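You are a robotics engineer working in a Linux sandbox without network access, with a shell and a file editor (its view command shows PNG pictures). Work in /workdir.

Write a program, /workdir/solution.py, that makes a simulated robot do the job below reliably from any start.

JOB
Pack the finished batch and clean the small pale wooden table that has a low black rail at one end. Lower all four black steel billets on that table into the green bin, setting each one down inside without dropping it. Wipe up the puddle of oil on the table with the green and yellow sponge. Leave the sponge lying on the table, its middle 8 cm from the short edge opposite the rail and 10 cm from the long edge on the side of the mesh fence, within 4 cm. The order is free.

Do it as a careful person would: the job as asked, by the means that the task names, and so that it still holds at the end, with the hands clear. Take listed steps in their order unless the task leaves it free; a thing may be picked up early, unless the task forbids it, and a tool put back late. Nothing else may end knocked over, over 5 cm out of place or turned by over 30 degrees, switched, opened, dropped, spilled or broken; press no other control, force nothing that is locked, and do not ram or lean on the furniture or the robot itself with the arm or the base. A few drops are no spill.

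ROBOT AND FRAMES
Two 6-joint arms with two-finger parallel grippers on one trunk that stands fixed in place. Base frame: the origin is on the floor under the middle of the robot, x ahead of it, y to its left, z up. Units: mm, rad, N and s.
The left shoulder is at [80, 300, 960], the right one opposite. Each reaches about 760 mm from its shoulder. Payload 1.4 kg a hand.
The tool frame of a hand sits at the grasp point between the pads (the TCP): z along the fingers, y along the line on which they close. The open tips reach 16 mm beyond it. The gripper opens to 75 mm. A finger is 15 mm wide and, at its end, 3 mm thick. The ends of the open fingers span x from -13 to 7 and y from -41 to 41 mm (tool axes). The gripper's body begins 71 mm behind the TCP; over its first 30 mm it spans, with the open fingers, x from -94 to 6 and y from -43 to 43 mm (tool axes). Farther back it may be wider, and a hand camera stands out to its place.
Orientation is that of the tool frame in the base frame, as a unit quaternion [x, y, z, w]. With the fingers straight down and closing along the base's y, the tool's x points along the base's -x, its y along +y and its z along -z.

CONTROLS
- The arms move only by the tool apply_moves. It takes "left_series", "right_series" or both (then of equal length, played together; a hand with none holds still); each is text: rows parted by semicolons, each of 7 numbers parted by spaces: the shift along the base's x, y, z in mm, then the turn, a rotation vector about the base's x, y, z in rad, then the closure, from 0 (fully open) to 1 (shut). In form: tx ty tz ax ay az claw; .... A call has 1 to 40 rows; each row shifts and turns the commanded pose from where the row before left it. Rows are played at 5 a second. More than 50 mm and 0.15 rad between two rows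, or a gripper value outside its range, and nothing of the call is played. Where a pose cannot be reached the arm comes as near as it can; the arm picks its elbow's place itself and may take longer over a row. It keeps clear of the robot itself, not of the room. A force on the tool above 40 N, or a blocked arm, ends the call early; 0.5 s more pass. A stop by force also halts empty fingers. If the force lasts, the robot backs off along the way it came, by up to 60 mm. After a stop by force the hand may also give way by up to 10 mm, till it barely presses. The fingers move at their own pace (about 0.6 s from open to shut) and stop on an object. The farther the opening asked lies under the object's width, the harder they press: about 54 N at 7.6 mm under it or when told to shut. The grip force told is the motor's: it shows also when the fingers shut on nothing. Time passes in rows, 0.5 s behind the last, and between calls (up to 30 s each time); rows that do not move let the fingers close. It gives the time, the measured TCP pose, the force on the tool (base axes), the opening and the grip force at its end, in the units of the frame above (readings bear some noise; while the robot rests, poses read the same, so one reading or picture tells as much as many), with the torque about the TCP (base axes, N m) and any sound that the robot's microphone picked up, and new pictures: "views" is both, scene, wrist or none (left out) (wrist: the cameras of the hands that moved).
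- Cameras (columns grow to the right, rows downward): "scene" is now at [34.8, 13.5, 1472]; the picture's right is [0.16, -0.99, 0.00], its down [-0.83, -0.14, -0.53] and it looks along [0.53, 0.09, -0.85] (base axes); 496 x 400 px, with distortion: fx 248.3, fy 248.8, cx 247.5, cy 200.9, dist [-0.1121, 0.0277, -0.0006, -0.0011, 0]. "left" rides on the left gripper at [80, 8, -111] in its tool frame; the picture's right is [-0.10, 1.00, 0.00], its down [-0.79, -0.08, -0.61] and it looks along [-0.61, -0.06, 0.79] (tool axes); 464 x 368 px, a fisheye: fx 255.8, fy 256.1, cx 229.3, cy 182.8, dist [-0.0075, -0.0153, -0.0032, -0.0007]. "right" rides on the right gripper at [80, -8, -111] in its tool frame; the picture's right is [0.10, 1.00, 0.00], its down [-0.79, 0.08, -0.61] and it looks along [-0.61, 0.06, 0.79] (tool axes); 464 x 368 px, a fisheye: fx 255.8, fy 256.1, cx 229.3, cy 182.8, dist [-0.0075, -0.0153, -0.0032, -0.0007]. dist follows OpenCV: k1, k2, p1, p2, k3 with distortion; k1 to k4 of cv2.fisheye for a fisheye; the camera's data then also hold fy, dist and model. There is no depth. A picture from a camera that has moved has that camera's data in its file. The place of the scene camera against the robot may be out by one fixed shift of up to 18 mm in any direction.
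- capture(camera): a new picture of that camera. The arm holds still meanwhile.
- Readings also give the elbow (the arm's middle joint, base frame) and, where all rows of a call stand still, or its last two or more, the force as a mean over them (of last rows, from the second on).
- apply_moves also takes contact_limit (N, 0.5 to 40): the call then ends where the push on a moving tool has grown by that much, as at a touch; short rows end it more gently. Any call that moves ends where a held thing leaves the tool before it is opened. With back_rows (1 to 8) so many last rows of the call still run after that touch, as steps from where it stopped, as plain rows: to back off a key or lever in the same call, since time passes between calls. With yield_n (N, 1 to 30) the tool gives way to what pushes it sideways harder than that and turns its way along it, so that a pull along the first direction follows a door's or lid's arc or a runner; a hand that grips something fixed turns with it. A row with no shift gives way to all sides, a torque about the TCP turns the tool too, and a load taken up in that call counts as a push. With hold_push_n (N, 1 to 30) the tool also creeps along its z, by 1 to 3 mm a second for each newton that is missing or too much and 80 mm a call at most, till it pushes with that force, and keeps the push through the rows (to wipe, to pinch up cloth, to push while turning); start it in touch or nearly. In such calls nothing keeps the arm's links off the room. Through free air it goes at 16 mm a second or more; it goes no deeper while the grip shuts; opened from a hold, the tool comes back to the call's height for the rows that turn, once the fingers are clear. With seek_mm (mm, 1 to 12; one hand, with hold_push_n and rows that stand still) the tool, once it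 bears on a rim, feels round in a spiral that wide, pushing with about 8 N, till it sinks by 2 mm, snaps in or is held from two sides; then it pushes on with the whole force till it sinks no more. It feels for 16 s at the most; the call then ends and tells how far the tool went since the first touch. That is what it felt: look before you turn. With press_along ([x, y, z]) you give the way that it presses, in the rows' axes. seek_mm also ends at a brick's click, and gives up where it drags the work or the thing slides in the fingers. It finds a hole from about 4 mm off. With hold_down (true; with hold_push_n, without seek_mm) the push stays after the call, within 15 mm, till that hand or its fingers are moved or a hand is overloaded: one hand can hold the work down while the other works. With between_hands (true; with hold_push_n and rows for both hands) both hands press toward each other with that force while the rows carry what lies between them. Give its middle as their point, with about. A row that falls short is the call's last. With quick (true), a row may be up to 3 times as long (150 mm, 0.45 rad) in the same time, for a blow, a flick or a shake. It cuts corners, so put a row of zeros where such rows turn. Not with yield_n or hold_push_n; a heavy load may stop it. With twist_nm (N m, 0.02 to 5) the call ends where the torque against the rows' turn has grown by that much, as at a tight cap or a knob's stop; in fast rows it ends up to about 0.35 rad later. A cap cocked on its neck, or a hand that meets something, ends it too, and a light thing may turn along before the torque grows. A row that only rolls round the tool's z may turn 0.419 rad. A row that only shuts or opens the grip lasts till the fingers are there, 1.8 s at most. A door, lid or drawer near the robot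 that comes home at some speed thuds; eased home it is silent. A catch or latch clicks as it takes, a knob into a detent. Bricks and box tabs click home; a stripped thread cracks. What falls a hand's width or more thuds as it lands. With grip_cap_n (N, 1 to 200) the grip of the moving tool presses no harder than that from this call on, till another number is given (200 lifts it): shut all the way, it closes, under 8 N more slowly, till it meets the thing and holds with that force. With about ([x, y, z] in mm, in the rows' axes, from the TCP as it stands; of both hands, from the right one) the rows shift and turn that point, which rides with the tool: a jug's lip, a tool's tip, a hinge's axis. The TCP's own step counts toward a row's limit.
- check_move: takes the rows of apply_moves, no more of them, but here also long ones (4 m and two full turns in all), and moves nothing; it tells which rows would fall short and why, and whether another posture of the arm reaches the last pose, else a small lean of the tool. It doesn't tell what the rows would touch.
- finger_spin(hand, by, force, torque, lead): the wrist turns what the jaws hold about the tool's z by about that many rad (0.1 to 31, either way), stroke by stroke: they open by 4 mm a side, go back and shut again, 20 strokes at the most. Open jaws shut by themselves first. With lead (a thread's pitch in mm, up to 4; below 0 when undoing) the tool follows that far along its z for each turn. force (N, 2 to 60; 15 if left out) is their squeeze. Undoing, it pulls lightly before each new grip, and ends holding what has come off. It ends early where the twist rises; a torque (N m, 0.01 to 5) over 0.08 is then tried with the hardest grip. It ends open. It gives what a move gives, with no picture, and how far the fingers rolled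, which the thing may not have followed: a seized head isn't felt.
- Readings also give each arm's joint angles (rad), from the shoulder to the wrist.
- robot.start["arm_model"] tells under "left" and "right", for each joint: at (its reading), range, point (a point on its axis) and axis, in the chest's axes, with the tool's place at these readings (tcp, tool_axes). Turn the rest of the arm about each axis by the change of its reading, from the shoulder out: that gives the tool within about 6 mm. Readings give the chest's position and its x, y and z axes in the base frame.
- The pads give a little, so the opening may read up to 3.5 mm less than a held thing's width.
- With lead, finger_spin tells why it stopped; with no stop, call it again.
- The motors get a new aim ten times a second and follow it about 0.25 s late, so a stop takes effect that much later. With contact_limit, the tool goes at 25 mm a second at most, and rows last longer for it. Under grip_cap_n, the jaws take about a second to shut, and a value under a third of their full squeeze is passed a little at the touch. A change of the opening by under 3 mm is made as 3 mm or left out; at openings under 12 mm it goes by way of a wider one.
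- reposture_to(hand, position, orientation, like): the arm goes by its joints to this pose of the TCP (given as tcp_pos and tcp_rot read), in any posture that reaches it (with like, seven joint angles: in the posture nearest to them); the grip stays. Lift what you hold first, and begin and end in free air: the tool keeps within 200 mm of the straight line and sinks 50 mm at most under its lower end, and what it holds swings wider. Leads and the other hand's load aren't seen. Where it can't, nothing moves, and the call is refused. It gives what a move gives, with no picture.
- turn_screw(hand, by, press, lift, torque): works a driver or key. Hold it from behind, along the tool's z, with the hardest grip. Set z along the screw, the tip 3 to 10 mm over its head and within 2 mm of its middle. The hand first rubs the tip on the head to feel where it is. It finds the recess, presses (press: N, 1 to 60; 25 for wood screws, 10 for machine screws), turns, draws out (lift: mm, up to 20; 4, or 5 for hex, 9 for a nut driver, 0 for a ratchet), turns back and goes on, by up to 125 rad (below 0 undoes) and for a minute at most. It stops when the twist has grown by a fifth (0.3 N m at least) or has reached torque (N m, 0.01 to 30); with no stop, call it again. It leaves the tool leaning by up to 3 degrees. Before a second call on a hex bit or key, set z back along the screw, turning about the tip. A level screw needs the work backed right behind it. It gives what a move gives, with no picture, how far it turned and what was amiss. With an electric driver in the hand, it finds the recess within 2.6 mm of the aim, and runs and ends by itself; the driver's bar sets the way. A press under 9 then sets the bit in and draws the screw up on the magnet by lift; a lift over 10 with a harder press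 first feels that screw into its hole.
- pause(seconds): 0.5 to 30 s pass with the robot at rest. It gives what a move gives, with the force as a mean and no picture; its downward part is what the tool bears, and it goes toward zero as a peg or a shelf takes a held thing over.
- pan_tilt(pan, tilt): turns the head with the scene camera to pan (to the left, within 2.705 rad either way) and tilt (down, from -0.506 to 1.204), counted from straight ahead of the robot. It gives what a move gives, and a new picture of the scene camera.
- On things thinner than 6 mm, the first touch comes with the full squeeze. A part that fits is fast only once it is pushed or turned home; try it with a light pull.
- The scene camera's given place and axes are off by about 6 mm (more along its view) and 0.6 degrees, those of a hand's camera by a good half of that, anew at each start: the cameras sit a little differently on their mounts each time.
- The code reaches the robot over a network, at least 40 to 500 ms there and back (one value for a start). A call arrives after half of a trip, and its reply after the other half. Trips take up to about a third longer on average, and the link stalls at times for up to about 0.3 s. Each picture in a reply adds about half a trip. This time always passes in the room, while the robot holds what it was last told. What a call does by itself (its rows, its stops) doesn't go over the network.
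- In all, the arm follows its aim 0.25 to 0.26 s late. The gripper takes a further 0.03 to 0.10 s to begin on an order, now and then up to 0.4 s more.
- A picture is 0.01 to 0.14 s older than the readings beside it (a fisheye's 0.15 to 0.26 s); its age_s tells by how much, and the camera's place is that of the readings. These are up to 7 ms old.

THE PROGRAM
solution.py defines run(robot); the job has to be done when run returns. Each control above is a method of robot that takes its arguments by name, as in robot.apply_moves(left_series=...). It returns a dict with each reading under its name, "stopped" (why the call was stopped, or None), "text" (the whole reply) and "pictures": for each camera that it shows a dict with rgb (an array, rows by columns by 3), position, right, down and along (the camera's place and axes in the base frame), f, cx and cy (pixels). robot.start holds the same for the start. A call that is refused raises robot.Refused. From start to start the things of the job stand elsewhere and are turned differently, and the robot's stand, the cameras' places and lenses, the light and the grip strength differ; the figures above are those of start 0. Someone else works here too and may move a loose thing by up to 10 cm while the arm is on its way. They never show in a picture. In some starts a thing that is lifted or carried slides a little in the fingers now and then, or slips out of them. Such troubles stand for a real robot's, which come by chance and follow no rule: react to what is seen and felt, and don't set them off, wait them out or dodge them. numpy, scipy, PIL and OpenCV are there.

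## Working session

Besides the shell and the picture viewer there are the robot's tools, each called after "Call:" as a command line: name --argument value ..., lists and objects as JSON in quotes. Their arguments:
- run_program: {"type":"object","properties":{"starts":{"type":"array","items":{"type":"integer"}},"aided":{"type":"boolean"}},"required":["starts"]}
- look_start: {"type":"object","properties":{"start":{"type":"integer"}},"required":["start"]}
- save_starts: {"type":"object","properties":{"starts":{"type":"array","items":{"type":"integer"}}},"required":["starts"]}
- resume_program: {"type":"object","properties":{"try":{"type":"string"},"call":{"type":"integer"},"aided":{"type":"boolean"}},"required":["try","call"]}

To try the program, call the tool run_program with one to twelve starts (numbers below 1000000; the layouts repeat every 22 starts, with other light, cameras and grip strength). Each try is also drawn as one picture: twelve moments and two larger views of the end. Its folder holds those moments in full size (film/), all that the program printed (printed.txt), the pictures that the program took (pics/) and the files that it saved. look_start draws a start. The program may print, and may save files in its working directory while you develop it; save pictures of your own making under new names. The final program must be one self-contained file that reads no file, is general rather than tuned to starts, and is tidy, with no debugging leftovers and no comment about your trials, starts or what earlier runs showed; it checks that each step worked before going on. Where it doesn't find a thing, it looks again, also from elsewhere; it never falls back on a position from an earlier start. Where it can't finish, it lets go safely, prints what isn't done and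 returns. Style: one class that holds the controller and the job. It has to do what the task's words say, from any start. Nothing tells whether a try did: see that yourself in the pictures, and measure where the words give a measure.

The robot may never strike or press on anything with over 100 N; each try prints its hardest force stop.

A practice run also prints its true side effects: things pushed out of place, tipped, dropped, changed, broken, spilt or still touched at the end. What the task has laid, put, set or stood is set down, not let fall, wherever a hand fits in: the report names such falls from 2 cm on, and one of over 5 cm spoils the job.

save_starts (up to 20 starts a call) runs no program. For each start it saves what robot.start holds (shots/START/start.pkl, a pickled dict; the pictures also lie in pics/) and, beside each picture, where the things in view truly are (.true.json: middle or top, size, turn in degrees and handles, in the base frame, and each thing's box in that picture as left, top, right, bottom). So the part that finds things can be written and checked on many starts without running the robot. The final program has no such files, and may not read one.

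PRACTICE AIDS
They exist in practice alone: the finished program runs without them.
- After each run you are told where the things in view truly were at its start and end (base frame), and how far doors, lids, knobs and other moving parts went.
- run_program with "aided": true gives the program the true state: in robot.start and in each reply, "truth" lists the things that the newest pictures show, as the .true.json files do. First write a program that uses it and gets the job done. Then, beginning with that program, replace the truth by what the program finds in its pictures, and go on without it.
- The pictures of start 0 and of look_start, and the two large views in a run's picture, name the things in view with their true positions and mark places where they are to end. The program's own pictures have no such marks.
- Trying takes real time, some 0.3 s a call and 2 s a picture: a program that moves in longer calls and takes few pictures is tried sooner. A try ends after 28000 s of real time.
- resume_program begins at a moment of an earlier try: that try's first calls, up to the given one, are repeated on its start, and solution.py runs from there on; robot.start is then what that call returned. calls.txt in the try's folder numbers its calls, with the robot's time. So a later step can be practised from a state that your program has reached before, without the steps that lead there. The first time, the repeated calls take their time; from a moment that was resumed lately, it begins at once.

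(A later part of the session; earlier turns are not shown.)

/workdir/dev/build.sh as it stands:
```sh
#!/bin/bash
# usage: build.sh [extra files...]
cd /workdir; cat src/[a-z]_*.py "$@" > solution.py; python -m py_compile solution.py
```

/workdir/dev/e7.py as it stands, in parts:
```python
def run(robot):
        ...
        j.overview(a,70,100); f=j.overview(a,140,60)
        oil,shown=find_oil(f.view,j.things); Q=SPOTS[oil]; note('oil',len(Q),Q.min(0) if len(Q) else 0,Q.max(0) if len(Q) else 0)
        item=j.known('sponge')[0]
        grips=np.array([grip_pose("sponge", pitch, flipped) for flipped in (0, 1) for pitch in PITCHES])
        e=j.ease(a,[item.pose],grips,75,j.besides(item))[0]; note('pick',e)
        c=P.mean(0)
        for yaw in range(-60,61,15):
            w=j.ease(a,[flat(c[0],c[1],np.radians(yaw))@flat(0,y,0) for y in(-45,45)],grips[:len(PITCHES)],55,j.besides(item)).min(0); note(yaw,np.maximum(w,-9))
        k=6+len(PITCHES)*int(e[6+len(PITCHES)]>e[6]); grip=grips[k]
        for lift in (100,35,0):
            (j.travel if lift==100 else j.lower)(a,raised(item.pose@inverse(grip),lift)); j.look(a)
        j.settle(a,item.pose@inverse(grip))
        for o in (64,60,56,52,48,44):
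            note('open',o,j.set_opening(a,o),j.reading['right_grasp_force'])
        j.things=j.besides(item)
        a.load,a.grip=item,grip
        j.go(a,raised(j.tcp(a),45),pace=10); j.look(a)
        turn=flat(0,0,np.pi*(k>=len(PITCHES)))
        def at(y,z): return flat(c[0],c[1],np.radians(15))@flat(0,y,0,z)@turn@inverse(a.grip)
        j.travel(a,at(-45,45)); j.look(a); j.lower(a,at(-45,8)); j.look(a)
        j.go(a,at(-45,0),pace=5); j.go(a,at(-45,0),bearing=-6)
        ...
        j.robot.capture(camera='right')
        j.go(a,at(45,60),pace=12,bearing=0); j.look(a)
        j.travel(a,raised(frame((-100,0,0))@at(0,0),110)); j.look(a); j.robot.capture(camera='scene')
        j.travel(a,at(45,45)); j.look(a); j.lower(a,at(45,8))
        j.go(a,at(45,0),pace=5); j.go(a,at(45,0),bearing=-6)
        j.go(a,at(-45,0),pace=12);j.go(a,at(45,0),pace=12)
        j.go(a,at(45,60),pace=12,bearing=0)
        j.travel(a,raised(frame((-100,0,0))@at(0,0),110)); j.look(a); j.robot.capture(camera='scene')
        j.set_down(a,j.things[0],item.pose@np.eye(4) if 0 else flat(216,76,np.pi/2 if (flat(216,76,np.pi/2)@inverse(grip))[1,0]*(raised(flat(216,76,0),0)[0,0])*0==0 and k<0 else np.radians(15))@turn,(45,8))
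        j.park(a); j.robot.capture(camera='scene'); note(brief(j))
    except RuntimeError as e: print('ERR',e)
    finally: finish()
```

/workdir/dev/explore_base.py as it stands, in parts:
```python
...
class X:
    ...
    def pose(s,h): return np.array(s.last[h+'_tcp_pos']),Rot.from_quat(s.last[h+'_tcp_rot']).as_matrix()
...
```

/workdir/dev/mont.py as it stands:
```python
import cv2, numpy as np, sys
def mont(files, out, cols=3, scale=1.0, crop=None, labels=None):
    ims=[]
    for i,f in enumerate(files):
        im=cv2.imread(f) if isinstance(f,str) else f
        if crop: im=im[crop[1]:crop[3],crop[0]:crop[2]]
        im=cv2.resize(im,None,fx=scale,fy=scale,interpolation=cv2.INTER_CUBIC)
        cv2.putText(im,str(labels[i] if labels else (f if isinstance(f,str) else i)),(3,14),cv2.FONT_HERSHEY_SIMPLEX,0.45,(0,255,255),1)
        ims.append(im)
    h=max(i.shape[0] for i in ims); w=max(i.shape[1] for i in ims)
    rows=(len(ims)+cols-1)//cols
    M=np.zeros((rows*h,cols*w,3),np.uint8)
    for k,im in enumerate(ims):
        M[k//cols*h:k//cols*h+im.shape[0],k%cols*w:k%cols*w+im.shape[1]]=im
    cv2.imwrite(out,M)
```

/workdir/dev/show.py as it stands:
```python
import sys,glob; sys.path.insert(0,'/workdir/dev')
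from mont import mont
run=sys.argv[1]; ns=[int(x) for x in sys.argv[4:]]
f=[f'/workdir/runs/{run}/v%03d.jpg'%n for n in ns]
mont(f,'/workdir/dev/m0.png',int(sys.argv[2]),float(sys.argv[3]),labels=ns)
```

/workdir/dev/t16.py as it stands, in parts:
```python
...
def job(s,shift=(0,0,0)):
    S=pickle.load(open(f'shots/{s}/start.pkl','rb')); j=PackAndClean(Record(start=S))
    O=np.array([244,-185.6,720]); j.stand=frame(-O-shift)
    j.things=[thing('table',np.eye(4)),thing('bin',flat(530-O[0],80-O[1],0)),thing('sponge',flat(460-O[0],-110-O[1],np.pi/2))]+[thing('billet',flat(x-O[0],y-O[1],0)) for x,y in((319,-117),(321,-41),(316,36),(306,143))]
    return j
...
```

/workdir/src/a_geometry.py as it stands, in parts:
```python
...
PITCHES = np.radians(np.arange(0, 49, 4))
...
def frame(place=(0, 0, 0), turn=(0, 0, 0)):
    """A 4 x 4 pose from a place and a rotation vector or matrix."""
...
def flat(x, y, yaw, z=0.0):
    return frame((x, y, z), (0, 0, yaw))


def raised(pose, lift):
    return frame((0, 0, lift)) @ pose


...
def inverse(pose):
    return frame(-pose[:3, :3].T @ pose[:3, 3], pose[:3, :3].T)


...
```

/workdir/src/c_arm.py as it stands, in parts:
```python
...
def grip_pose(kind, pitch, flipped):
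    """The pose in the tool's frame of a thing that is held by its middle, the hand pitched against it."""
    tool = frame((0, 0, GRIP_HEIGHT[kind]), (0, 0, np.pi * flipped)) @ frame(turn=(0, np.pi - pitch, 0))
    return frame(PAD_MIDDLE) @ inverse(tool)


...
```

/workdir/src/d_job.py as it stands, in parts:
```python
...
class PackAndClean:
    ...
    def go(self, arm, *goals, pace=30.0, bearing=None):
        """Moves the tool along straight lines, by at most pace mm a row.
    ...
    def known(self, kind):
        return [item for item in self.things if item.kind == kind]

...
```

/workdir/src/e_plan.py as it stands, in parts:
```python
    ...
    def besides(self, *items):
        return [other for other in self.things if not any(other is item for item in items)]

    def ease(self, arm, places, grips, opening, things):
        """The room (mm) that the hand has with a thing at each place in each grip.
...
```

```bash
cd /workdir && cat runs/013_start0/notes.txt; tail -5 runs/013_start0/calls.txt | cut -c1-400; python - <<'EOF'
import pickle
L=pickle.load(open('/workdir/runs/013_start0/log.pkl','rb'))
print(L[-1][2]['text'][:900])
EOF
python dev/show.py 013_start0 2 0.9 5 7 9 14
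```

```text
  1 go l [340. 320. 220.] [ 0.  0. -0.] off [ 0.5 -0.4 -0.2] [0.1 0.  0. ] F [ 4.2 -0.4  1.2] op 74.9 el 1.75 t 3.0
  2 go r [ 340. -320.  220.] [ 0.  0. -0.] off [ 0.  -0.7  0.3] [ 0.1  0.3 -0.1] F [3.9 0.4 0.4] op 74.9 el 1.74 t 6.1
oil 466 [322.  58.   0.] [362. 112.   0.]
  4 go r [ 70. 100. 205.] [ 5.7  0.  -0. ] off [-1.   0.1  0.3] [-0.1 -0.1  0.3] F [ 0.3 -0.1  2.4] op 74.9 el 1.70 t 15.2
  5 look r [ 62.9 100.8 198.3] [ 4.4 -3.2 -0.1] d [-6.1  0.7 -6.9] [-3.1  1.4 -0.4] sd [1.7 1.9 1.2] tab105/99 bin52/97 spo58/98 bil23/99 bil49/99 bil51/99 bil51/98 0.4s
  6 go r [140.  60. 205.] [ 5.7  0.  -0. ] off [ 0.3 -0.  -0.9] [-0.1 -0.2 -0.2] F [-4.5 -0.8 -2.3] op 74.9 el 1.53 t 18.6
  7 look r [138.9  62.5 204. ] [ 5.7 -0.1  0.1] d [-1.4  2.5 -0.1] [0.  0.2 0.3] sd [1.1 1.2 0.8] tab70/99 bin108/96 spo77/99 bil18/99 bil49/99 bil37/99 bil44/99 0.4s
oil 478 [322.  56.   0.] [362. 114.   0.]
pick [  15.    10.5    3.2   -1.4  -24.3  -47.9  -71.7  -96.  -122.2 -149.1 -176.4 -203.9 -231.2   15.    15.    15.    15.    15.    15.    15.    15.    15.    15.    15.
   15.    15. ]
-60 [-9. -9. -9. -9. -9. -9. -9. -9. -9. -9. -9. -9. -9.]
-45 [-9. -9. -9. -9. -9. -9. -9. -9. -9. -9. -9. -9. -9.]
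-30 [-9. -9. -9. -9. -9. -9. -9. -9. -9. -9. -9. -9. -2.]
-15 [-9.  -9.  -9.  -9.  -9.  -9.  -9.  -9.  -9.  -0.7 -1.2 -1.8 -1.8]
0 [-9.  -9.  -9.  -9.  -9.  -9.  -9.  -6.4  5.8  6.1  6.1  6.   6.1]
15 [-9.  -9.  -9.  -9.  -9.  -9.  -6.4 -1.9 -0.5  1.4  3.2  5.1  6.7]
30 [-9.  -9.  -9.  -9.  -9.  -9.  -9.  -2.  -0.8  2.7  6.4  8.9 12.8]
45 [-9.  -9.  -9.  -9.  -9.  -9.  -9.  -9.   4.3  9.5 14.8 15.  15. ]
60 [-9.  -9.  -9.  -9.  -9.  -9.  -9.  -9.  -9.  -1.1  7.9 14.1 15. ]
  8 go r [216.2  71.1 125.6] [24.   0.  89.9] off [ 0.  -0.8  1.4] [ 0.  -0.1  0.1] F [-0.4  0.9  1.1] op 74.9 el 1.55 t 26.4
  9 look r [216.1  70.7 128.5] [23.4 -0.  89.4] d [-0.1  0.4  1.5] [-0.7  0.1 -0.5] sd [1.  0.6 0.6] tab121/81 bin142/96 spo95/98 bil3/64 bil24/99 bil54/79 bil47/69 0.9s
 10 go r [215.3  71.2  60.6] [24.   0.  89.5] off [ 0.4 -0.1 -0.9] [-0.3  0.  -0.2] F [0.1 0.3 1.9] op 74.9 el 1.66 t 31.4
 11 look r [217.2  73.7  59.7] [23.3  0.1 89.8] d [1.5 2.7 0.1] [-0.3  0.1  0.5] sd [0.7 0.2 0.5] tab113/84 bin95/97 spo101/98 bil1/99 bil53/52 bil25/88 0.3s
 12 go r [215.3  71.9  25.6] [24.   0.  89.7] off [ 0.3  0.6 -0.6] [ 0.  -0.1 -0.1] F [-0.2 -0.6  3. ] op 74.9 el 1.70 t 34.9
 13 look r [215.7  73.1  25.7] [24.  -0.2 89.7] d [0.1 0.6 0.7] [-0.1 -0.1  0.1] sd [0.7 0.2 0.5] tab85/90 bin37/92 spo62/70 bil36/76 bil8/88 1.2s
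open 64 64.0 0.3
open 60 59.5 2.4
open 56 56.0 3.8
   !! call 17 stopped: stopped in row 2 (right hand): the held thing left the tool; the commanded pose is now the measured one
13 35.3 s capture
14 38.7 s apply_moves
15 40.6 s apply_moves
16 42.6 s apply_moves
17 43.8 s apply_moves
time: 43.8
left_tcp_pos: [339.7, 320.1, 940.1]
left_tcp_rot: [-0.002, 1.0, 0.001, 0.0]
left_contact_force: [3.1, -0.4, 1.1]
left_mean force: [2.5, -0.21, 0.34]
left_ft_torque: [0.01, 0.02, 0.02]
left_opening: 74.9
left_grasp_force: 0.1
left_joint angles: [-0.061, 0.209, 0.0, 1.752, 1.18, 1.573, -0.059]
left_elbow: [135.1, 305.1, 1217.9]
right_tcp_pos: [460.4, -108.9, 750.0]
right_tcp_rot: [0.692, -0.68, -0.152, -0.188]
right_contact_force: [0.7, 0.9, 2.2]
right_mean force: [1.31, 0.71, 1.58]
right_ft_torque: [-0.08, 0.01, -0.05]
right_opening: 51.8
right_grasp_force: 4.2
right_joint angles: [0.372, 0.784, 0.0, 1.703, 0.419, 1.138, -1.164]
right_elbow: [252.0, -225.0, 1147.0]
right joints allow a turn about the tool's z of: [3.316, -0.873]
chest position: [-0.0, -0.0, 960.0]
chest axes: [[1.0, 0.0, 0.0], [0.0, 1.0, 0.0], [0.0, 0.0, 1.0]]
head pan, tilt: [0.002, 1.0]
stopped in row 2 (righ[ WARN:0@0.028] global loadsave.cpp:275 findDecoder imread_('/workdir/runs/013_start0/v014.jpg'): can't open/read file: check file path/integrity
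Traceback (most recent call last):
  File "/workdir/dev/show.py", line 5, in <module>
    mont(f,'/workdir/dev/m0.png',int(sys.argv[2]),float(sys.argv[3]),labels=ns)
    ~~~~^^^^^^^^^^^^^^^^^^^^^^^^^^^^^^^^^^^^^^^^^^^^^^^^^^^^^^^^^^^^^^^^^^^^^^^
  File "/workdir/dev/mont.py", line 7, in mont
    im=cv2.resize(im,None,fx=scale,fy=scale,interpolation=cv2.INTER_CUBIC)
cv2.error: OpenCV(4.12.0) /io/opencv/modules/imgproc/src/resize.cpp:4208: error: (-215:Assertion failed) !ssize.empty() in function 'resize'
```

View /workdir/dev/m0.png

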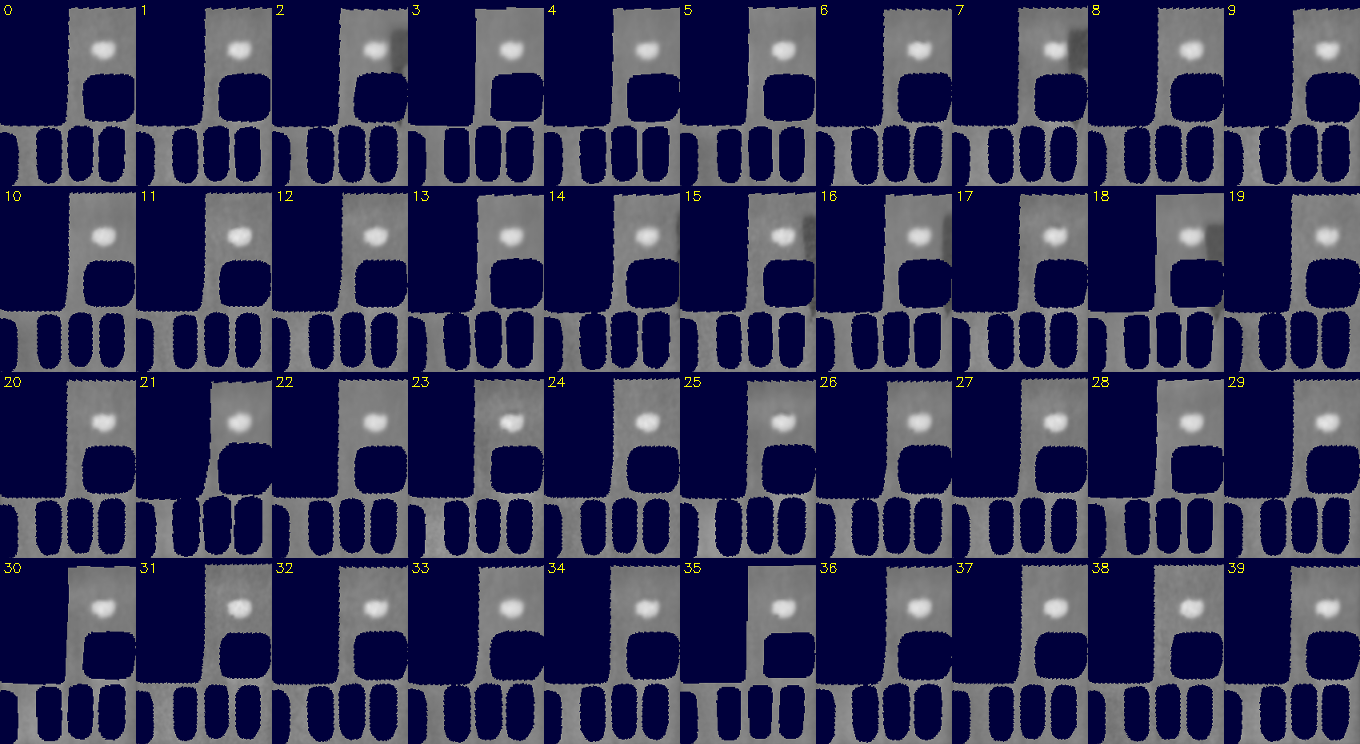

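```bash
cd /workdir && python dev/show.py 013_start0 2 0.9 7 9 11 13
```

```text
(no output)
```

View /workdir/dev/m0.png

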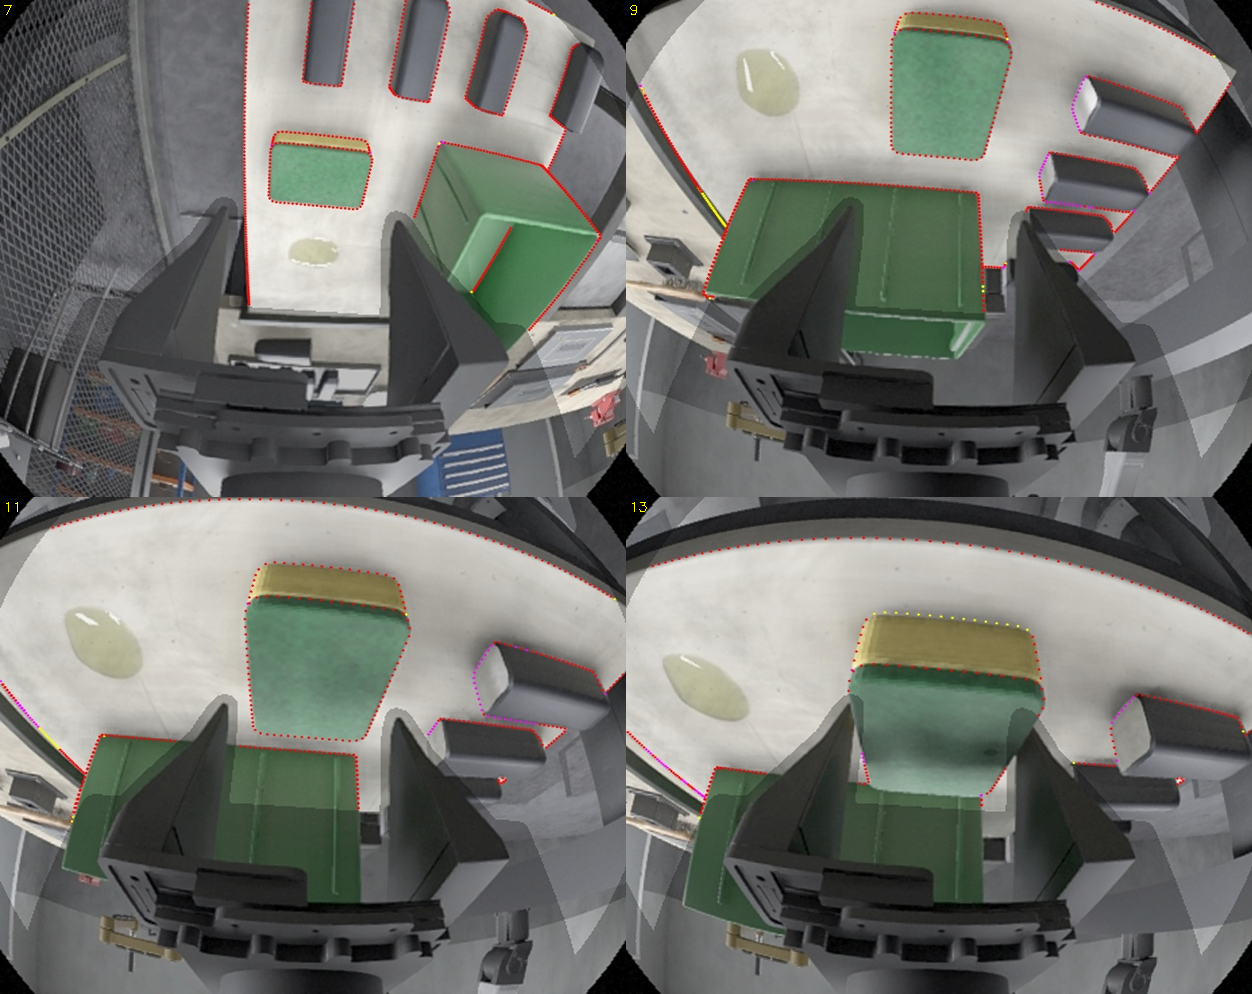

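```bash
cd /workdir && python - <<'EOF'
s=open('dev/e7.py').read()
s=s.replace("k=6+len(PITCHES)*int(e[6+len(PITCHES)]>e[6])","k=10+len(PITCHES)").replace("(64,60,56,52,48,44)","(38,)").replace("np.radians(15))@flat(0,y","np.radians(40))@flat(0,y")
s=s.replace("item.pose@np.eye(4) if 0 else flat(216,76,np.pi/2 if (flat(216,76,np.pi/2)@inverse(grip))[1,0]*(raised(flat(216,76,0),0)[0,0])*0==0 and k<0 else np.radians(15))@turn","flat(216,76,np.pi/2)@turn")
s=s.replace("k=10+len(PITCHES)","k=10+len(PITCHES)*int(e[10+len(PITCHES)]>e[10])")
open('dev/e7.py','w').write(s)
EOF
dev/build.sh dev/hooks.py dev/e7.py
```

```text
(no output)
```

Call:
run_program --starts '[0]' --aided true

```text
start 0: the program ran to its end; ended at 149 s after 54 calls; force stops 0; side effects: none; picture: runs/014_start0/film.png
truly, at the start (base frame, mm): ground steel billet middle [319.0, -117.0, 736.0], turned 90.0 degrees; pass bin middle [530.0, 80.0, 782.0], turned 90.0 degrees; ground steel billet middle [321.0, -41.0, 736.0], turned 90.0 degrees; ground steel billet middle [316.0, 36.0, 736.0], turned 90.0 degrees; ground steel billet middle [306.0, 143.0, 736.0], turned 90.0 degrees; sponge middle [460.0, -110.0, 736.0]; billet table top [455.0, -12.0, 720.0], turned 90.0 degrees; short T-handle hex key middle [631.0, -458.0, 902.0], turned 125.0 degrees; bent T-handle hex key middle [687.0, -460.0, 872.0], turned 110.0 degrees; crumpled white rag middle [608.0, -525.0, 1040.0], its own corners [[645.0, -573.0, 1012.0], [654.0, -511.0, 1016.0], [584.0, -498.0, 1012.0], [573.0, -541.0, 1018.0]], 43% lying open; spare clamp jaw middle [581.0, -472.0, 1141.0], turned 88.0 degrees; long T-handle hex key middle [759.0, -453.0, 827.0], turned 102.0 degrees; spare clamp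 jaw middle [611.0, -515.0, 1156.0], turned 98.0 degrees
truly, at the end (base frame, mm): ground steel billet middle [319.0, -117.0, 736.0], turned 90.0 degrees; pass bin middle [530.0, 80.0, 782.0], turned 90.0 degrees; ground steel billet middle [321.0, -41.0, 736.0], turned 90.0 degrees; ground steel billet middle [316.0, 36.0, 736.0], turned 90.0 degrees; ground steel billet middle [306.0, 143.0, 736.0], turned 90.0 degrees; sponge middle [463.0, -114.0, 736.0]; billet table top [455.0, -12.0, 720.0], turned 90.0 degrees; short T-handle hex key middle [631.0, -458.0, 902.0], turned 125.0 degrees; spare clamp jaw middle [581.0, -472.0, 1141.0], turned 88.0 degrees; crumpled white rag middle [608.0, -525.0, 1040.0], its own corners [[645.0, -573.0, 1012.0], [654.0, -511.0, 1016.0], [584.0, -498.0, 1012.0], [573.0, -541.0, 1018.0]], 43% lying open; bent T-handle hex key middle [687.0, -460.0, 872.0], turned 110.0 degrees; spare clamp jaw middle [611.0, -515.0, 1156.0], turned 98.0 degrees; spare clamp jaw middle [592.0, -560.0, 1152.0], turned 125.0 degrees; long T-handle hex key middle [759.0, -453.0, 827.0], turned 102.0 degrees
```

```bash
cd /workdir && tail -n +19 runs/014_start0/notes.txt | cut -c1-220 | grep -v '^[a-z_ ]*:' ; ls runs/014_start0/pics/*.png | xargs -n1 basename | tr '\n' ' '
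```

```text
60 [-9.  -9.  -9.  -9.  -9.  -9.  -9.  -9.  -9.  -1.1  7.9 14.1 15. ]
  8 go r [216.2  69.6 124.1] [40.   0.  89.9] off [ 0.2 -0.8 -0.8] [-0.2  0.1  0.1] F [-0.9  0.4  1.7] op 74.9 el 1.70 t 26.9
  9 look r [217.7  69.3 123.3] [39.1  0.5 89.8] d [1.3 0.5 0. ] [-0.7  0.4 -0.1] sd [1.  0.6 0.6] tab58/73 bin190/93 spo76/90 bil15/63 bil6/87 bil33/83 bil54/74 0.9s
 10 go r [216.1  70.2  59.1] [40.   0.  89.7] off [-0.5  0.3  0.5] [-0.   0.2  0.2] F [0.  0.3 2. ] op 74.9 el 1.79 t 31.8
 11 look r [216.5  73.1  60. ] [39.6 -0.1 90. ] d [0.9 2.6 0.4] [-0.4 -0.3  0. ] sd [0.8 0.2 0.4] tab60/84 bin105/98 spo78/79 bil3/99 bil15/68 bil34/73 1.2s
 12 go r [215.9  70.4  24.1] [40.   0.  89.8] off [-0.9  1.1 -0.9] [-0.2 -0.   0.2] F [-1.3 -0.6  3.1] op 74.9 el 1.82 t 36.1
 13 look r [215.4  72.2  24.2] [39.7 -0.2 89.8] d [0.3 0.7 1.1] [-0.1 -0.2 -0.1] sd [0.8 0.3 0.3] tab78/75 bin44/93 spo44/57 bil10/86 bil30/79 1.8s
open 38 39.2 7.2
 15 go r [215.9  73.   69.4] [40.4 -0.2 89.8] off [-0.  -0.6 -3. ] [ 0.   0.4 -0.1] F [ 0.6  1.2 -3. ] op 39.2 el 1.79 t 43.4
 16 look r [214.8  72.2  64.5] [40.3  0.5 89.8] d [-1.1 -0.2 -1.9] [-0.1  0.3  0.1] sd [1.  0.3 0.8] tab51/87 bin69/97 bil2/99 bil14/64 bil34/71 spo46/42 2.8s
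      load [214.6  78.4  40.5] [ -0.5   0.3 -90.2] pad [ 0.  0. 20.] true-model [ 0.3 -1.7 -1.5] tilt None
 17 go r [368.2  46.9  69.1] [40.  0. 40.] off [-0.2 -0.9  3. ] [-0.5  0.   0.1] F [-4.1 -0.9  0.9] op 39.2 el 1.39 t 50.5
 18 look r [365.7  43.6  72.2] [39.3  0.1 40.6] d [-2.3 -2.4  0.2] [0.1 0.6 0.4] sd [1.4 0.5 1.1] tab61/91 bin70/99 spo61/42 1.4s
      load [370.   47.3  48.1] [  -0.1   -0.7 -139.4] pad [ 0.  0. 20.] true-model [ 1.8 -2.8 -0.1] tilt None
 19 go r [368.2  46.9  68.2] [40.  0. 40.] off [-0.7  0.2 -0.1] [-0.2  0.2  0.2] F [-0.5 -1.   2.1] op 39.2 el 1.39 t 54.8
 20 go r [368.2  46.9  32.1] [40.  0. 40.] off [ 1.1 -1.5  0.7] [ 0.1 -0.2 -0.2] F [-0.8  0.1  2.2] op 39.2 el 1.41 t 57.2
 21 look r [369.6  44.4  33.2] [40.1 -0.3 39.7] d [ 0.3 -0.9  0.4] [-0.2 -0.1 -0.1] sd [1.3 0.4 0.9] tab69/90 bin45/87 spo64/45 1.2s
      load [374.3  48.2   9.1] [   0.3    0.1 -140.3] pad [ 0.  0. 20.] true-model [ 0.8 -2.7 -1.1] tilt None
 22 go r [368.2  46.9  24.1] [40.  0. 40.] off [0.5 0.8 2.5] [ 0.   0.1 -0.2] F [-5.3 -1.9  2.8] op 39.2 el 1.40 t 61.3
 23 go r [368.2  46.9  24.1] [40.  0. 40.] off [-1.1 -1.8 -5.7] [-0.2  0.3 -0.3] F [0.2 0.3 7.4] op 39.5 el 1.41 t 63.5
 25 go r [310.4 115.8  24.1] [40.  0. 40.] off [ 10.7 -19.1  -3.8] [-2.8 -1.8 -2.8] F [ 5.9 -2.3  2.7] op 39.5 el 1.63 t 68.0
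 27 go r [310.4 115.8  84.1] [40.  0. 40.] off [-7.3 16.1 -1.6] [2.  1.  2.1] F [-0.3 -0.1 -2.4] op 39.2 el 1.60 t 71.6
 28 look r [304.  128.9  81. ] [40.3  2.1 41.5] d [ 0.9 -3.  -1.5] [-0.2  0.1 -0.6] sd [1.2 0.8 0.5] tab90/96 bin87/93 spo47/29 2.4s
      load [308.1 133.7  56.9] [  -2.1    0.3 -138.5] pad [ 0.  0. 20.] true-model [ 1.6 -0.6 -0.9] tilt None
 29 go r [239.3  81.3 134.1] [40.  0. 40.] off [-0.6  5.3  7.2] [ 0.9 -0.1  0.4] F [0.2 0.2 1.8] op 39.2 el 1.96 t 79.2
 30 look r [238.5  89.  138.3] [40.8  1.6 40.5] d [-0.2  2.4 -2.9] [0.8 0.6 0.1] sd [1.2 0.8 0.9] tab85/99 bin127/85 bil22/71 bil9/99 bil14/69 spo56/44 3.1s
      load [243.   93.6 114.3] [  -1.6    0.8 -139.5] pad [ 0.  0. 20.] true-model [ 0.9 -0.6  2.7] tilt None
 32 go r [310.4 115.8  69.1] [40.  0. 40.] off [0.1 1.5 1.2] [ 0.2 -0.   0.1] F [-1.  -1.   2.7] op 39.2 el 1.62 t 86.8
 33 look r [305.6 112.7  70.6] [39.6  0.8 39.9] d [-4.8 -4.6  0.4] [ 0.2  0.9 -0.2] sd [1.8 0.8 0.7] tab85/96 bin58/98 spo52/30 3.0s
      load [309.9 116.7  46.5] [  -0.8   -0.4 -140.1] pad [ 0.  0. 20.] true-model [6.9 1.  2.5] tilt None
 34 go r [310.4 115.8  66.6] [40.  0. 40.] off [ 0.1 -1.1 -0.3] [-0.  -0.   0.1] F [-4.  -0.9  0.7] op 39.2 el 1.60 t 92.9
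 35 go r [310.4 115.8  32.1] [40.  0. 40.] off [-0.7  1.  -1.8] [-0.3  0.1  0.2] F [ 0.9 -0.4  1.4] op 39.2 el 1.61 t 95.2
 36 go r [310.4 115.8  24.1] [40.  0. 40.] off [ 0.3  0.3 -0.1] [ 0.1 -0.2  0.1] F [-1.5 -0.4  2.6] op 39.2 el 1.61 t 97.4
 37 go r [310.4 115.8  24.1] [40.  0. 40.] off [-2.4 -1.7 -5.8] [-0.3  0.7 -0.4] F [0.6 0.2 4.6] op 39.2 el 1.61 t 99.7
 38 go r [368.2  46.9  24.1] [40.  0. 40.] off [-22.7  19.8  -8.8] [2.4 4.7 2.4] F [-4.8  2.4  7.6] op 39.5 el 1.40 t 103.4
 39 go r [310.4 115.8  24.1] [40.  0. 40.] off [ 15.2 -33.1  -6.3] [-4.4 -2.4 -3.4] F [ 4.4 -0.4  1.7] op 39.2 el 1.62 t 106.4
 40 go r [310.4 115.8  84.1] [40.  0. 40.] off [ 4.3 13.1  5.5] [ 1.8 -1.4  0.8] F [-0.5  0.  -2.9] op 39.2 el 1.57 t 109.8
 41 go r [239.3  81.3 134.1] [40.  0. 40.] off [0.1 4.5 8.4] [ 0.7 -0.2  0.3] F [-0.4  1.2  2.3] op 39.2 el 1.93 t 114.2
 42 look r [244.1  88.2 143.8] [41.5  0.  40.6] d [4.7 2.4 1.3] [ 0.3 -0.9  0.3] sd [1.2 0.7 0.9] tab84/97 bin147/86 bil19/65 bil8/94 bil9/71 spo55/39 1.8s
      load [249.1  92.6 119.9] [  -0.     1.5 -139.4] pad [ 0.  0. 20.] true-model [1.1 1.3 3.1] tilt None
SET table [216.  76.   0.] [  0.   0. -90.]
 44 go r [216.   70.   69.1] [40.  0. 90.] off [0.7 0.6 0.6] [ 0.  -0.4  0.2] F [-0.8  0.3  1.9] op 39.2 el 1.78 t 122.1
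 45 look r [216.2  74.9  66.7] [39.7 -0.6 91. ] d [-0.5  4.3 -3. ] [-0.3 -0.2  0.8] sd [1.4 0.4 1.2] tab45/99 bin77/77 bil2/99 bil15/71 bil34/72 spo46/43 2.1s
      load [216.3  80.8  42.6] [  0.6  -0.3 -89. ] pad [ 0.  0. 20.] true-model [ 2.8 -4.3  3.4] tilt None
 46 go r [216.   70.   62.7] [40.  0. 90.] off [ 0.1 -0.  -1.8] [-0.1  0.3  0.1] F [-1.7  0.1  0.9] op 39.2 el 1.78 t 127.1
 47 go r [216.   70.   32.1] [40.  0. 90.] off [-1.2 -1.1 -0.7] [-0.   0.3 -0.4] F [-0.4 -0.3  2.6] op 39.2 el 1.81 t 129.3
 48 go r [216.   70.   21.1] [40.  0. 90.] off [-1.9  0.8  0.6] [-0.1  0.9  0.2] F [-4.8 -1.9  2.7] op 39.2 el 1.80 t 131.5
 49 go r [214.1  70.7  21.7] [39.9  0.9 90.2] off [ 0.7 -0.7 -0.3] [ 0.  -0.2 -0.1] F [-0.3 -0.5  3.1] op 39.2 el 1.80 t 133.7
LETGO inbin [ 55.9 195.8  21.5] [ 40.    0.7 -87.3] tip 100.0 fbase 84.2 body 85.1 motor 100.0 wrist 100.0 stalk 100.0 cam 100.0 | bin [279.4 263.2] 177.4
 51 go r [213.5  69.7  63.7] [39.9  0.9 90.3] off [ 4.2  1.2 -0.3] [ 0.3 -1.  -0. ] F [-0.1  0.1 -2.5] op 74.9 el 1.77 t 138.5
 52 look r [215.5  68.7  67. ] [39.2 -0.6 90.3] d [-2.2 -2.2  3.6] [-0.9 -0.5 -0. ] sd [1.2 0.3 0.5] tab63/62 bin115/86 bil3/74 bil14/43 bil34/54 spo79/96 1.7s
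  truth let(75,68,16|0,0) bin(286,265,62|0,0) let(77,144,16|0,0) let(72,221,16|0,0) let(62,328,16|0,0) nge(219,71,16|None,None) 
  model bin(280,267,0|178) bil(69,222,0|0) bil(61,332,0|0) bil(75,144,0|0) bil(74,70,0|-1) spo(212,73,0|-89)
 53 go r [ 107.4 -146.6  223.7] [0. 0. 0.] off [1.6 1.7 2.3] [-0.5 -0.2  0.1] F [-3.6  1.3 -1.2] op 74.9 el 1.71 t 148.0
let(75,68,16|0,0) bin(286,265,62|0,0) let(77,144,16|0,0) let(72,221,16|0,0) let(62,328,16|0,0) nge(219,71,16|None,None)
000_left.png 000_right.png 000_scene.png 004_scene.png 007_right.png 009_right.png 012_right.png 014_right.png 017_right.png 021_right.png 024_right.png 028_right.png 032_right.png 034_right.png 037_right.png 040_right.png 041_scene.png 043_right.png 056_right.png 057_scene.png 059_right.png 068_right.png 071_scene.png 
```

```bash
cd /workdir && python - <<'EOF'
import sys; sys.path.insert(0,'dev')
from mont import mont
import cv2
P='runs/014_start0/pics/'
f=[cv2.imread(P+n+'.png') for n in ('021_right','028_right','032_right','034_right','037_right','040_right','056_right')]
f+=[cv2.resize(cv2.imread(P+n+'.png')[130:314,160:392],None,fx=2,fy=2,interpolation=cv2.INTER_CUBIC) for n in ('041_scene','071_scene')]
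f=[(255*(i/255.)**.7).astype('uint8') for i in f]
mont(f,'dev/m0.png',3,1.0)
EOF
```

```text
(no output)
```

View /workdir/dev/m0.png

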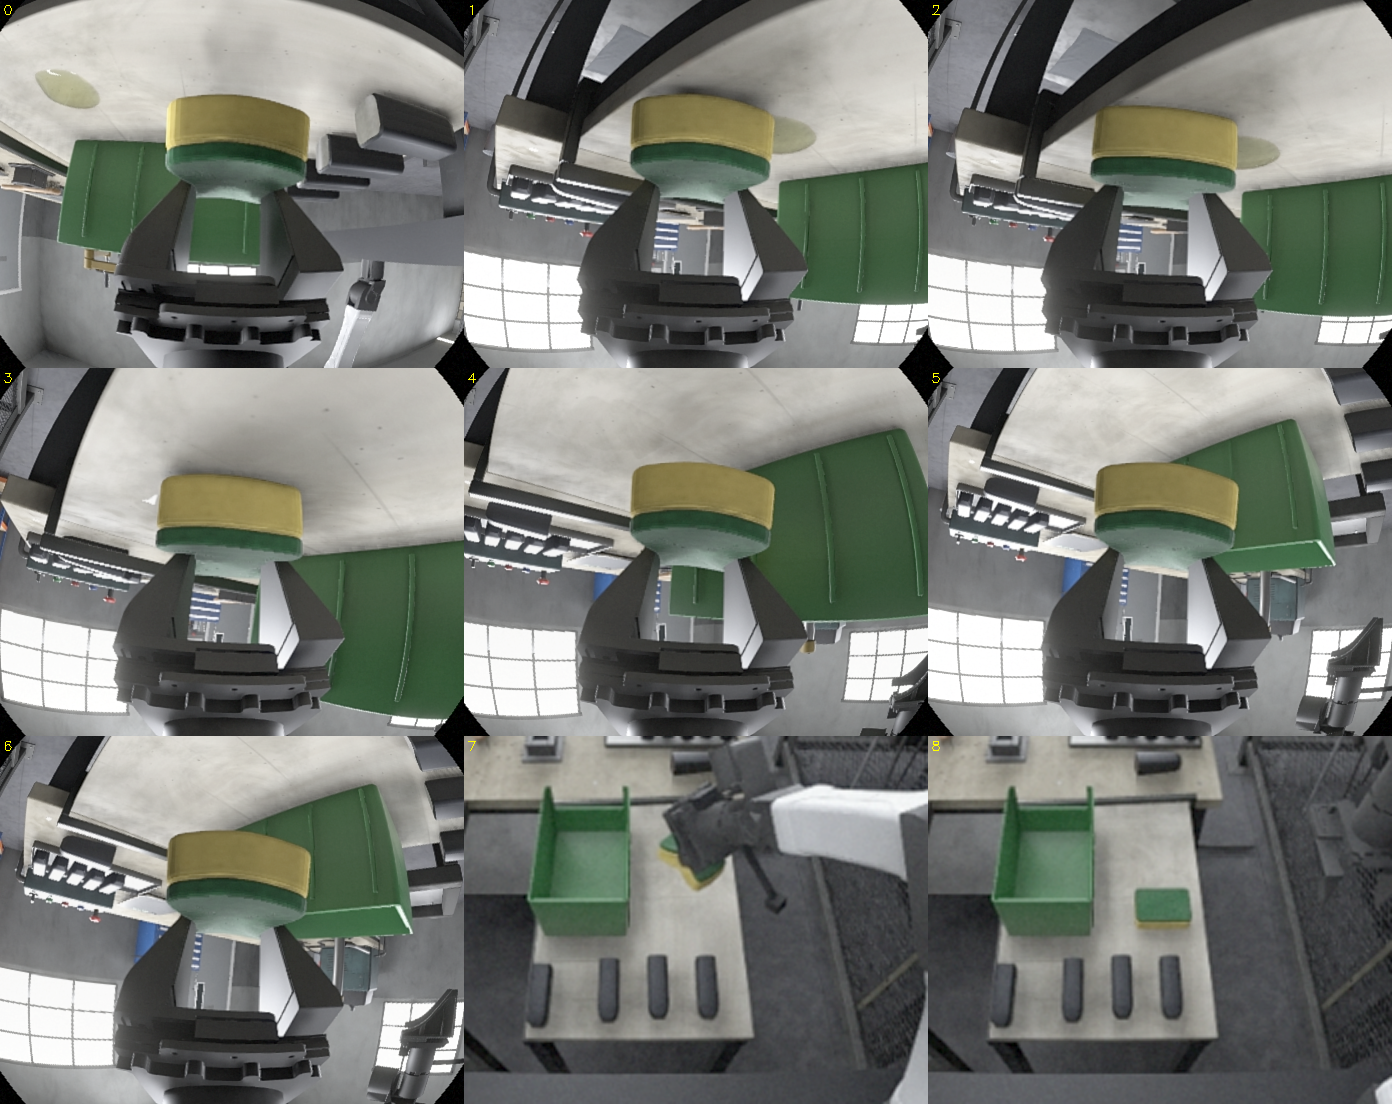

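```bash
cd /workdir
cat > dev/t21.py <<'EOF'
exec(open('/workdir/dev/t16.py').read().split("if __name__")[0])
for shift in ((0,0,0),(50,-50,0)):
    j=job(0,shift); item=j.known('sponge')[0]; j.things=[t for t in j.things if t.kind!='billet']
    a=j.arms[1]
    for off in (0,15):
        grips=np.array([grip_pose("sponge", pitch, 0)@frame((off,0,0)) for pitch in PITCHES[5:]]); print(shift,off,np.degrees(PITCHES[5:]))
        for yaw in range(0,61,10):
            t0=time.time()
            w=j.ease(a,[flat(343,85,np.radians(yaw))@flat(0,y,0) for y in(-50,50)],grips,45,j.besides(item)); print(yaw,np.maximum(w[0],-19),np.maximum(w[1],-19))
    grips=np.array([grip_pose("sponge", pitch, 0) for pitch in PITCHES])
    print('pick',j.ease(a,[item.pose],grips,75,j.besides(item))[0])
    for yaw in (0,30,60,90): print('goal',yaw,j.ease(a,[flat(80,100,np.radians(yaw))],grips,75,j.besides(item))[0])
EOF
python dev/t21.py
```

```text
(0, 0, 0) 0 [20. 24. 28. 32. 36. 40. 44. 48.]
0 [-19.   5.  14.  15.  15.  15.  15.  15.] [-19.  -19.  -19.    0.9   6.7   6.7   6.8   6.7]
10 [-19.    0.5  11.5  15.   15.   15.   15.   15. ] [-19.  -19.   -3.6   1.5   2.7   4.1   5.6   6.6]
20 [-19.  -17.7   7.1  15.   15.   15.   15.   15. ] [-19.  -19.   -1.5  -0.6   1.8   4.1   6.7   9.3]
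30 [-19.  -19.   -0.5  10.8  15.   15.   15.   15. ] [-19.   -2.4  -1.7   0.    3.6   6.5   9.7  13.6]
40 [-19.  -19.  -19.    2.6  12.1  15.   15.   15. ] [-19.   -1.9  -1.6   2.1   6.9  11.7  15.   15. ]
50 [-19.  -19.  -19.  -19.    2.   10.9  15.   15. ] [-13.7  -1.8   3.5   8.9  14.6  15.   15.   15. ]
60 [-19.  -19.  -19.  -19.  -19.   -7.9   6.3  13. ] [-6.   6.  12.2 15.  15.  15.  15.  15. ]
(0, 0, 0) 15 [20. 24. 28. 32. 36. 40. 44. 48.]
0 [ 2.7 12.4 15.  15.  15.  15.  15.  15. ] [-19.  -19.   -4.1   6.6   6.8   6.8   6.8   6.7]
10 [-5.   9.8 15.  15.  15.  15.  15.  15. ] [-19.  -12.3   2.3   3.5   4.7   6.5   7.8   9.1]
20 [-19.    5.   14.3  15.   15.   15.   15.   15. ] [-19.   -1.5   0.8   3.2   5.6   8.2  10.8  13.5]
30 [-19.  -8.   9.  15.  15.  15.  15.  15.] [-7.8 -0.9  2.4  6.   9.6 13.4 15.  15. ]
40 [-19.  -19.   -0.3  10.3  15.   15.   15.   15. ] [-1.5  2.8  7.2 11.8 15.  15.  15.  15. ]
50 [-19.  -19.  -19.   -1.2   9.   15.   15.   15. ] [ 3.8  9.6 14.9 15.  15.  15.  15.  15. ]
60 [-19.  -19.  -19.  -19.  -17.5   3.7  11.   15. ] [ 5.9 13.3 15.  15.  15.  15.  15.  15. ]
pick [15. 15. 15. 15. 15. 15. 15. 15. 15. 15. 15. 15. 15.]
goal 0 [ 15.   15.   15.   15.   15.   14.    8.3   3.4  -0.9  -4.3 -10.1 -22.6 -34.2]
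goal 30 [ 15.   15.   15.   15.   15.   15.   15.   12.6   8.9   0.9 -10.6 -21.5 -31.5]
goal 60 [15. 15. 15. 15. 15. 15. 15. 15. 15. 15. 15. 15. 15.]
goal 90 [15. 15. 15. 15. 15. 15. 15. 15. 15. 15. 15. 15. 15.]
(50, -50, 0) 0 [20. 24. 28. 32. 36. 40. 44. 48.]
0 [-19.  -19.  -19.    5.2  14.4  15.   15.   15. ] [-19.  -19.  -19.  -19.   -9.2   6.3   6.8   6.7]
10 [-19.  -19.  -19.    0.1  11.3  15.   15.   15. ] [-19.  -19.  -19.  -19.    2.6   4.1   5.6   6.6]
20 [-19.  -19.  -19.  -19.    5.6  14.6  15.   15. ] [-19.  -19.  -19.   -1.1   1.8   4.1   6.7   9.3]
30 [-19.  -19.  -19.  -19.  -12.9   7.5  15.   15. ] [-19.  -19.  -19.   -0.    3.6   6.5   9.7  13.6]
40 [-19.  -19.  -19.  -19.  -19.  -14.8   6.2  13.9] [-19.  -19.  -13.3   2.1   6.8  11.7  15.   15. ]
50 [-19.  -19.  -19.  -19.  -19.  -19.  -19.    0.2] [-19.  -19.  -11.2   6.7  13.6  15.   15.   15. ]
60 [-19. -19. -19. -19. -19. -19. -19. -19.] [-19.  -19.  -17.7   4.   11.5  15.   15.   15. ]
(50, -50, 0) 15 [20. 24. 28. 32. 36. 40. 44. 48.]
0 [-19.  -19.    2.9  12.9  15.   15.   15.   15. ] [-19.  -19.  -19.  -17.8   5.6   6.7   6.8   6.7]
10 [-19.  -19.   -6.4   9.6  15.   15.   15.   15. ] [-19.  -19.  -19.    2.8   4.7   6.5   7.8   9.1]
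20 [-19.  -19.  -19.    3.4  13.2  15.   15.   15. ] [-19.  -19.   -4.3   3.2   5.6   8.2  10.8  13.5]
30 [-19.  -19.  -19.  -19.    5.5  14.2  15.   15. ] [-19.  -19.    1.7   6.    9.6  13.4  15.   15. ]
40 [-19.  -19.  -19.  -19.  -19.    3.9  12.4  15. ] [-19.  -19.    4.9  11.5  15.   15.   15.   15. ]
50 [-19.  -19.  -19.  -19.  -19.  -19.   -7.    6.9] [-19.  -19.    4.8  13.   15.   15.   15.   15. ]
60 [-19. -19. -19. -19. -19. -19. -19. -19.] [-19.  -19.    1.5   9.6  15.   15.   15.   15. ]
pick [ 5.2  8.8 11.3 13.5 15.  15.  15.  15.  15.  15.  15.  15.  15. ]
goal 0 [15. 15. 15. 15. 15. 15. 15. 15. 15. 15. 15. 15. 15.]
goal 30 [15. 15. 15. 15. 15. 15. 15. 15. 15. 15. 15. 15. 15.]
goal 60 [15. 15. 15. 15. 15. 15. 15. 15. 15. 15. 15. 15. 15.]
goal 90 [15. 15. 15. 15. 15. 15. 15. 15. 15. 15. 15. 15. 15.]
```

```bash
cd /workdir && python - <<'EOF'
import pickle, numpy as np
L=pickle.load(open('runs/014_start0/log.pkl','rb'))
for n in (4,5,16): print(n,L[n][0],list(L[n][2].keys()))
print(L[5][2]['text'][:500])
m=L[0][2]['arm_model']['right']; print(np.array(m['range']))
d=[]
for n in range(1,len(L)):
    if L[n][0]=='capture' and 'right_joint angles' in L[n][2]:
        d.append(np.array(L[n][2]['right_tcp_pos'])-L[n-1][2]['right_tcp_pos'])
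print(np.array(d))
print([ (L[n][2].get('right_grasp_force'),L[n][2].get('right_opening')) for n in range(14,50)])
EOF
grep PLAN runs/012_start*/notes.txt
```

```text
4 apply_moves ['stopped', 'text', 'time', 'left_tcp_pos', 'left_tcp_rot', 'left_contact_force', 'left_ft_torque', 'left_opening', 'left_grasp_force', 'left_joint angles', 'left_elbow', 'right_tcp_pos', 'right_tcp_rot', 'right_contact_force', 'right_ft_torque', 'right_opening', 'right_grasp_force', 'right_joint angles', 'right_elbow', "right joints allow a turn about the tool's z of", 'chest position', 'chest axes', 'head pan, tilt', 'truth', 'pictures']
5 capture ['stopped', 'text', 'taken', 'truth', 'pictures']
16 capture ['stopped', 'text', 'taken', 'truth', 'pictures']
taken
[[-2.58309  3.01942]
 [-1.53589  2.05949]
 [ 0.       0.     ]
 [ 0.03491  3.05433]
 [-1.53589  1.53589]
 [ 0.03491  3.10669]
 [-2.05949  2.05949]]
[]
[(7.2, 39.2), (6.5, 39.2), (None, None), (6.9, 39.2), (None, None), (6.7, 39.2), (7.0, 39.2), (None, None), (7.1, 39.2), (7.9, 39.5), (None, None), (7.1, 39.5), (None, None), (6.1, 39.2), (None, None), (6.6, 39.2), (None, None), (None, None), (6.4, 39.2), (None, None), (6.6, 39.2), (6.2, 39.2), (6.5, 39.2), (7.0, 39.2), (8.0, 39.5), (7.5, 39.2), (6.7, 39.2), (6.3, 39.2), (None, None), (None, None), (6.5, 39.2), (None, None), (6.6, 39.2), (5.7, 39.2), (6.4, 39.2), (6.9, 39.2)]
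runs/012_start0/notes.txt:PLAN left [76.  68.4] [20.   0.  -0.4] stage (array([111. ,  68.4]), 0) 0.8s
runs/012_start0/notes.txt:PLAN left [111.6  68.1] [32.   0.  -0.2] stage None 0.5s
runs/012_start0/notes.txt:PLAN left [ 76.7 145.1] [16.   0.   0.2] stage (array([111.7, 110.1]), 0) 0.5s
runs/012_start0/notes.txt:PLAN left [111.6 111. ] [32.   0.   0.1] stage None 0.5s
runs/012_start0/notes.txt:PLAN left [ 61.9 329.4] [ 4.   0.  -0.5] stage None 0.6s
runs/012_start0/notes.txt:PLAN left [ 72.4 220.9] [4.  0.  0.2] stage None 0.6s
runs/012_start1/notes.txt:PLAN left [75.9 68.2] [24.   0.  -0.4] stage (array([110.9,  68.2]), 0) 0.5s
runs/012_start1/notes.txt:PLAN left [111.5  68.6] [36.   0.  -0.2] stage None 0.5s
runs/012_start1/notes.txt:PLAN left [ 77.3 145.2] [32.   0.   0.2] stage None 0.5s
runs/012_start1/notes.txt:PLAN left [ 62.2 329.1] [12.   0.  -0.3] stage None 0.5s
runs/012_start1/notes.txt:PLAN left [ 73.2 220.7] [8.  0.  0.2] stage None 0.5s
runs/012_start2/notes.txt:PLAN left [76.1 68.5] [20.   0.  -0.5] stage (array([111.1,  68.5]), 0) 0.7s
runs/012_start2/notes.txt:PLAN left [110.7  68.6] [36.   0.  -0.6] stage None 0.6s
runs/012_start2/notes.txt:PLAN left [ 77.2 145.4] [20.   0.   0.1] stage (array([112.2, 110.4]), 0) 0.5s
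runs/012_start2/notes.txt:PLAN left [114.6 110.5] [28.  -0.  -0.1] stage None 0.5s
runs/012_start2/notes.txt:PLAN left [ 72.  222.4] [12.   0.  -0.5] stage None 0.5s
runs/012_start2/notes.txt:PLAN left [ 62.3 329. ] [ 8.   0.  -0.5] stage None 0.6s
```

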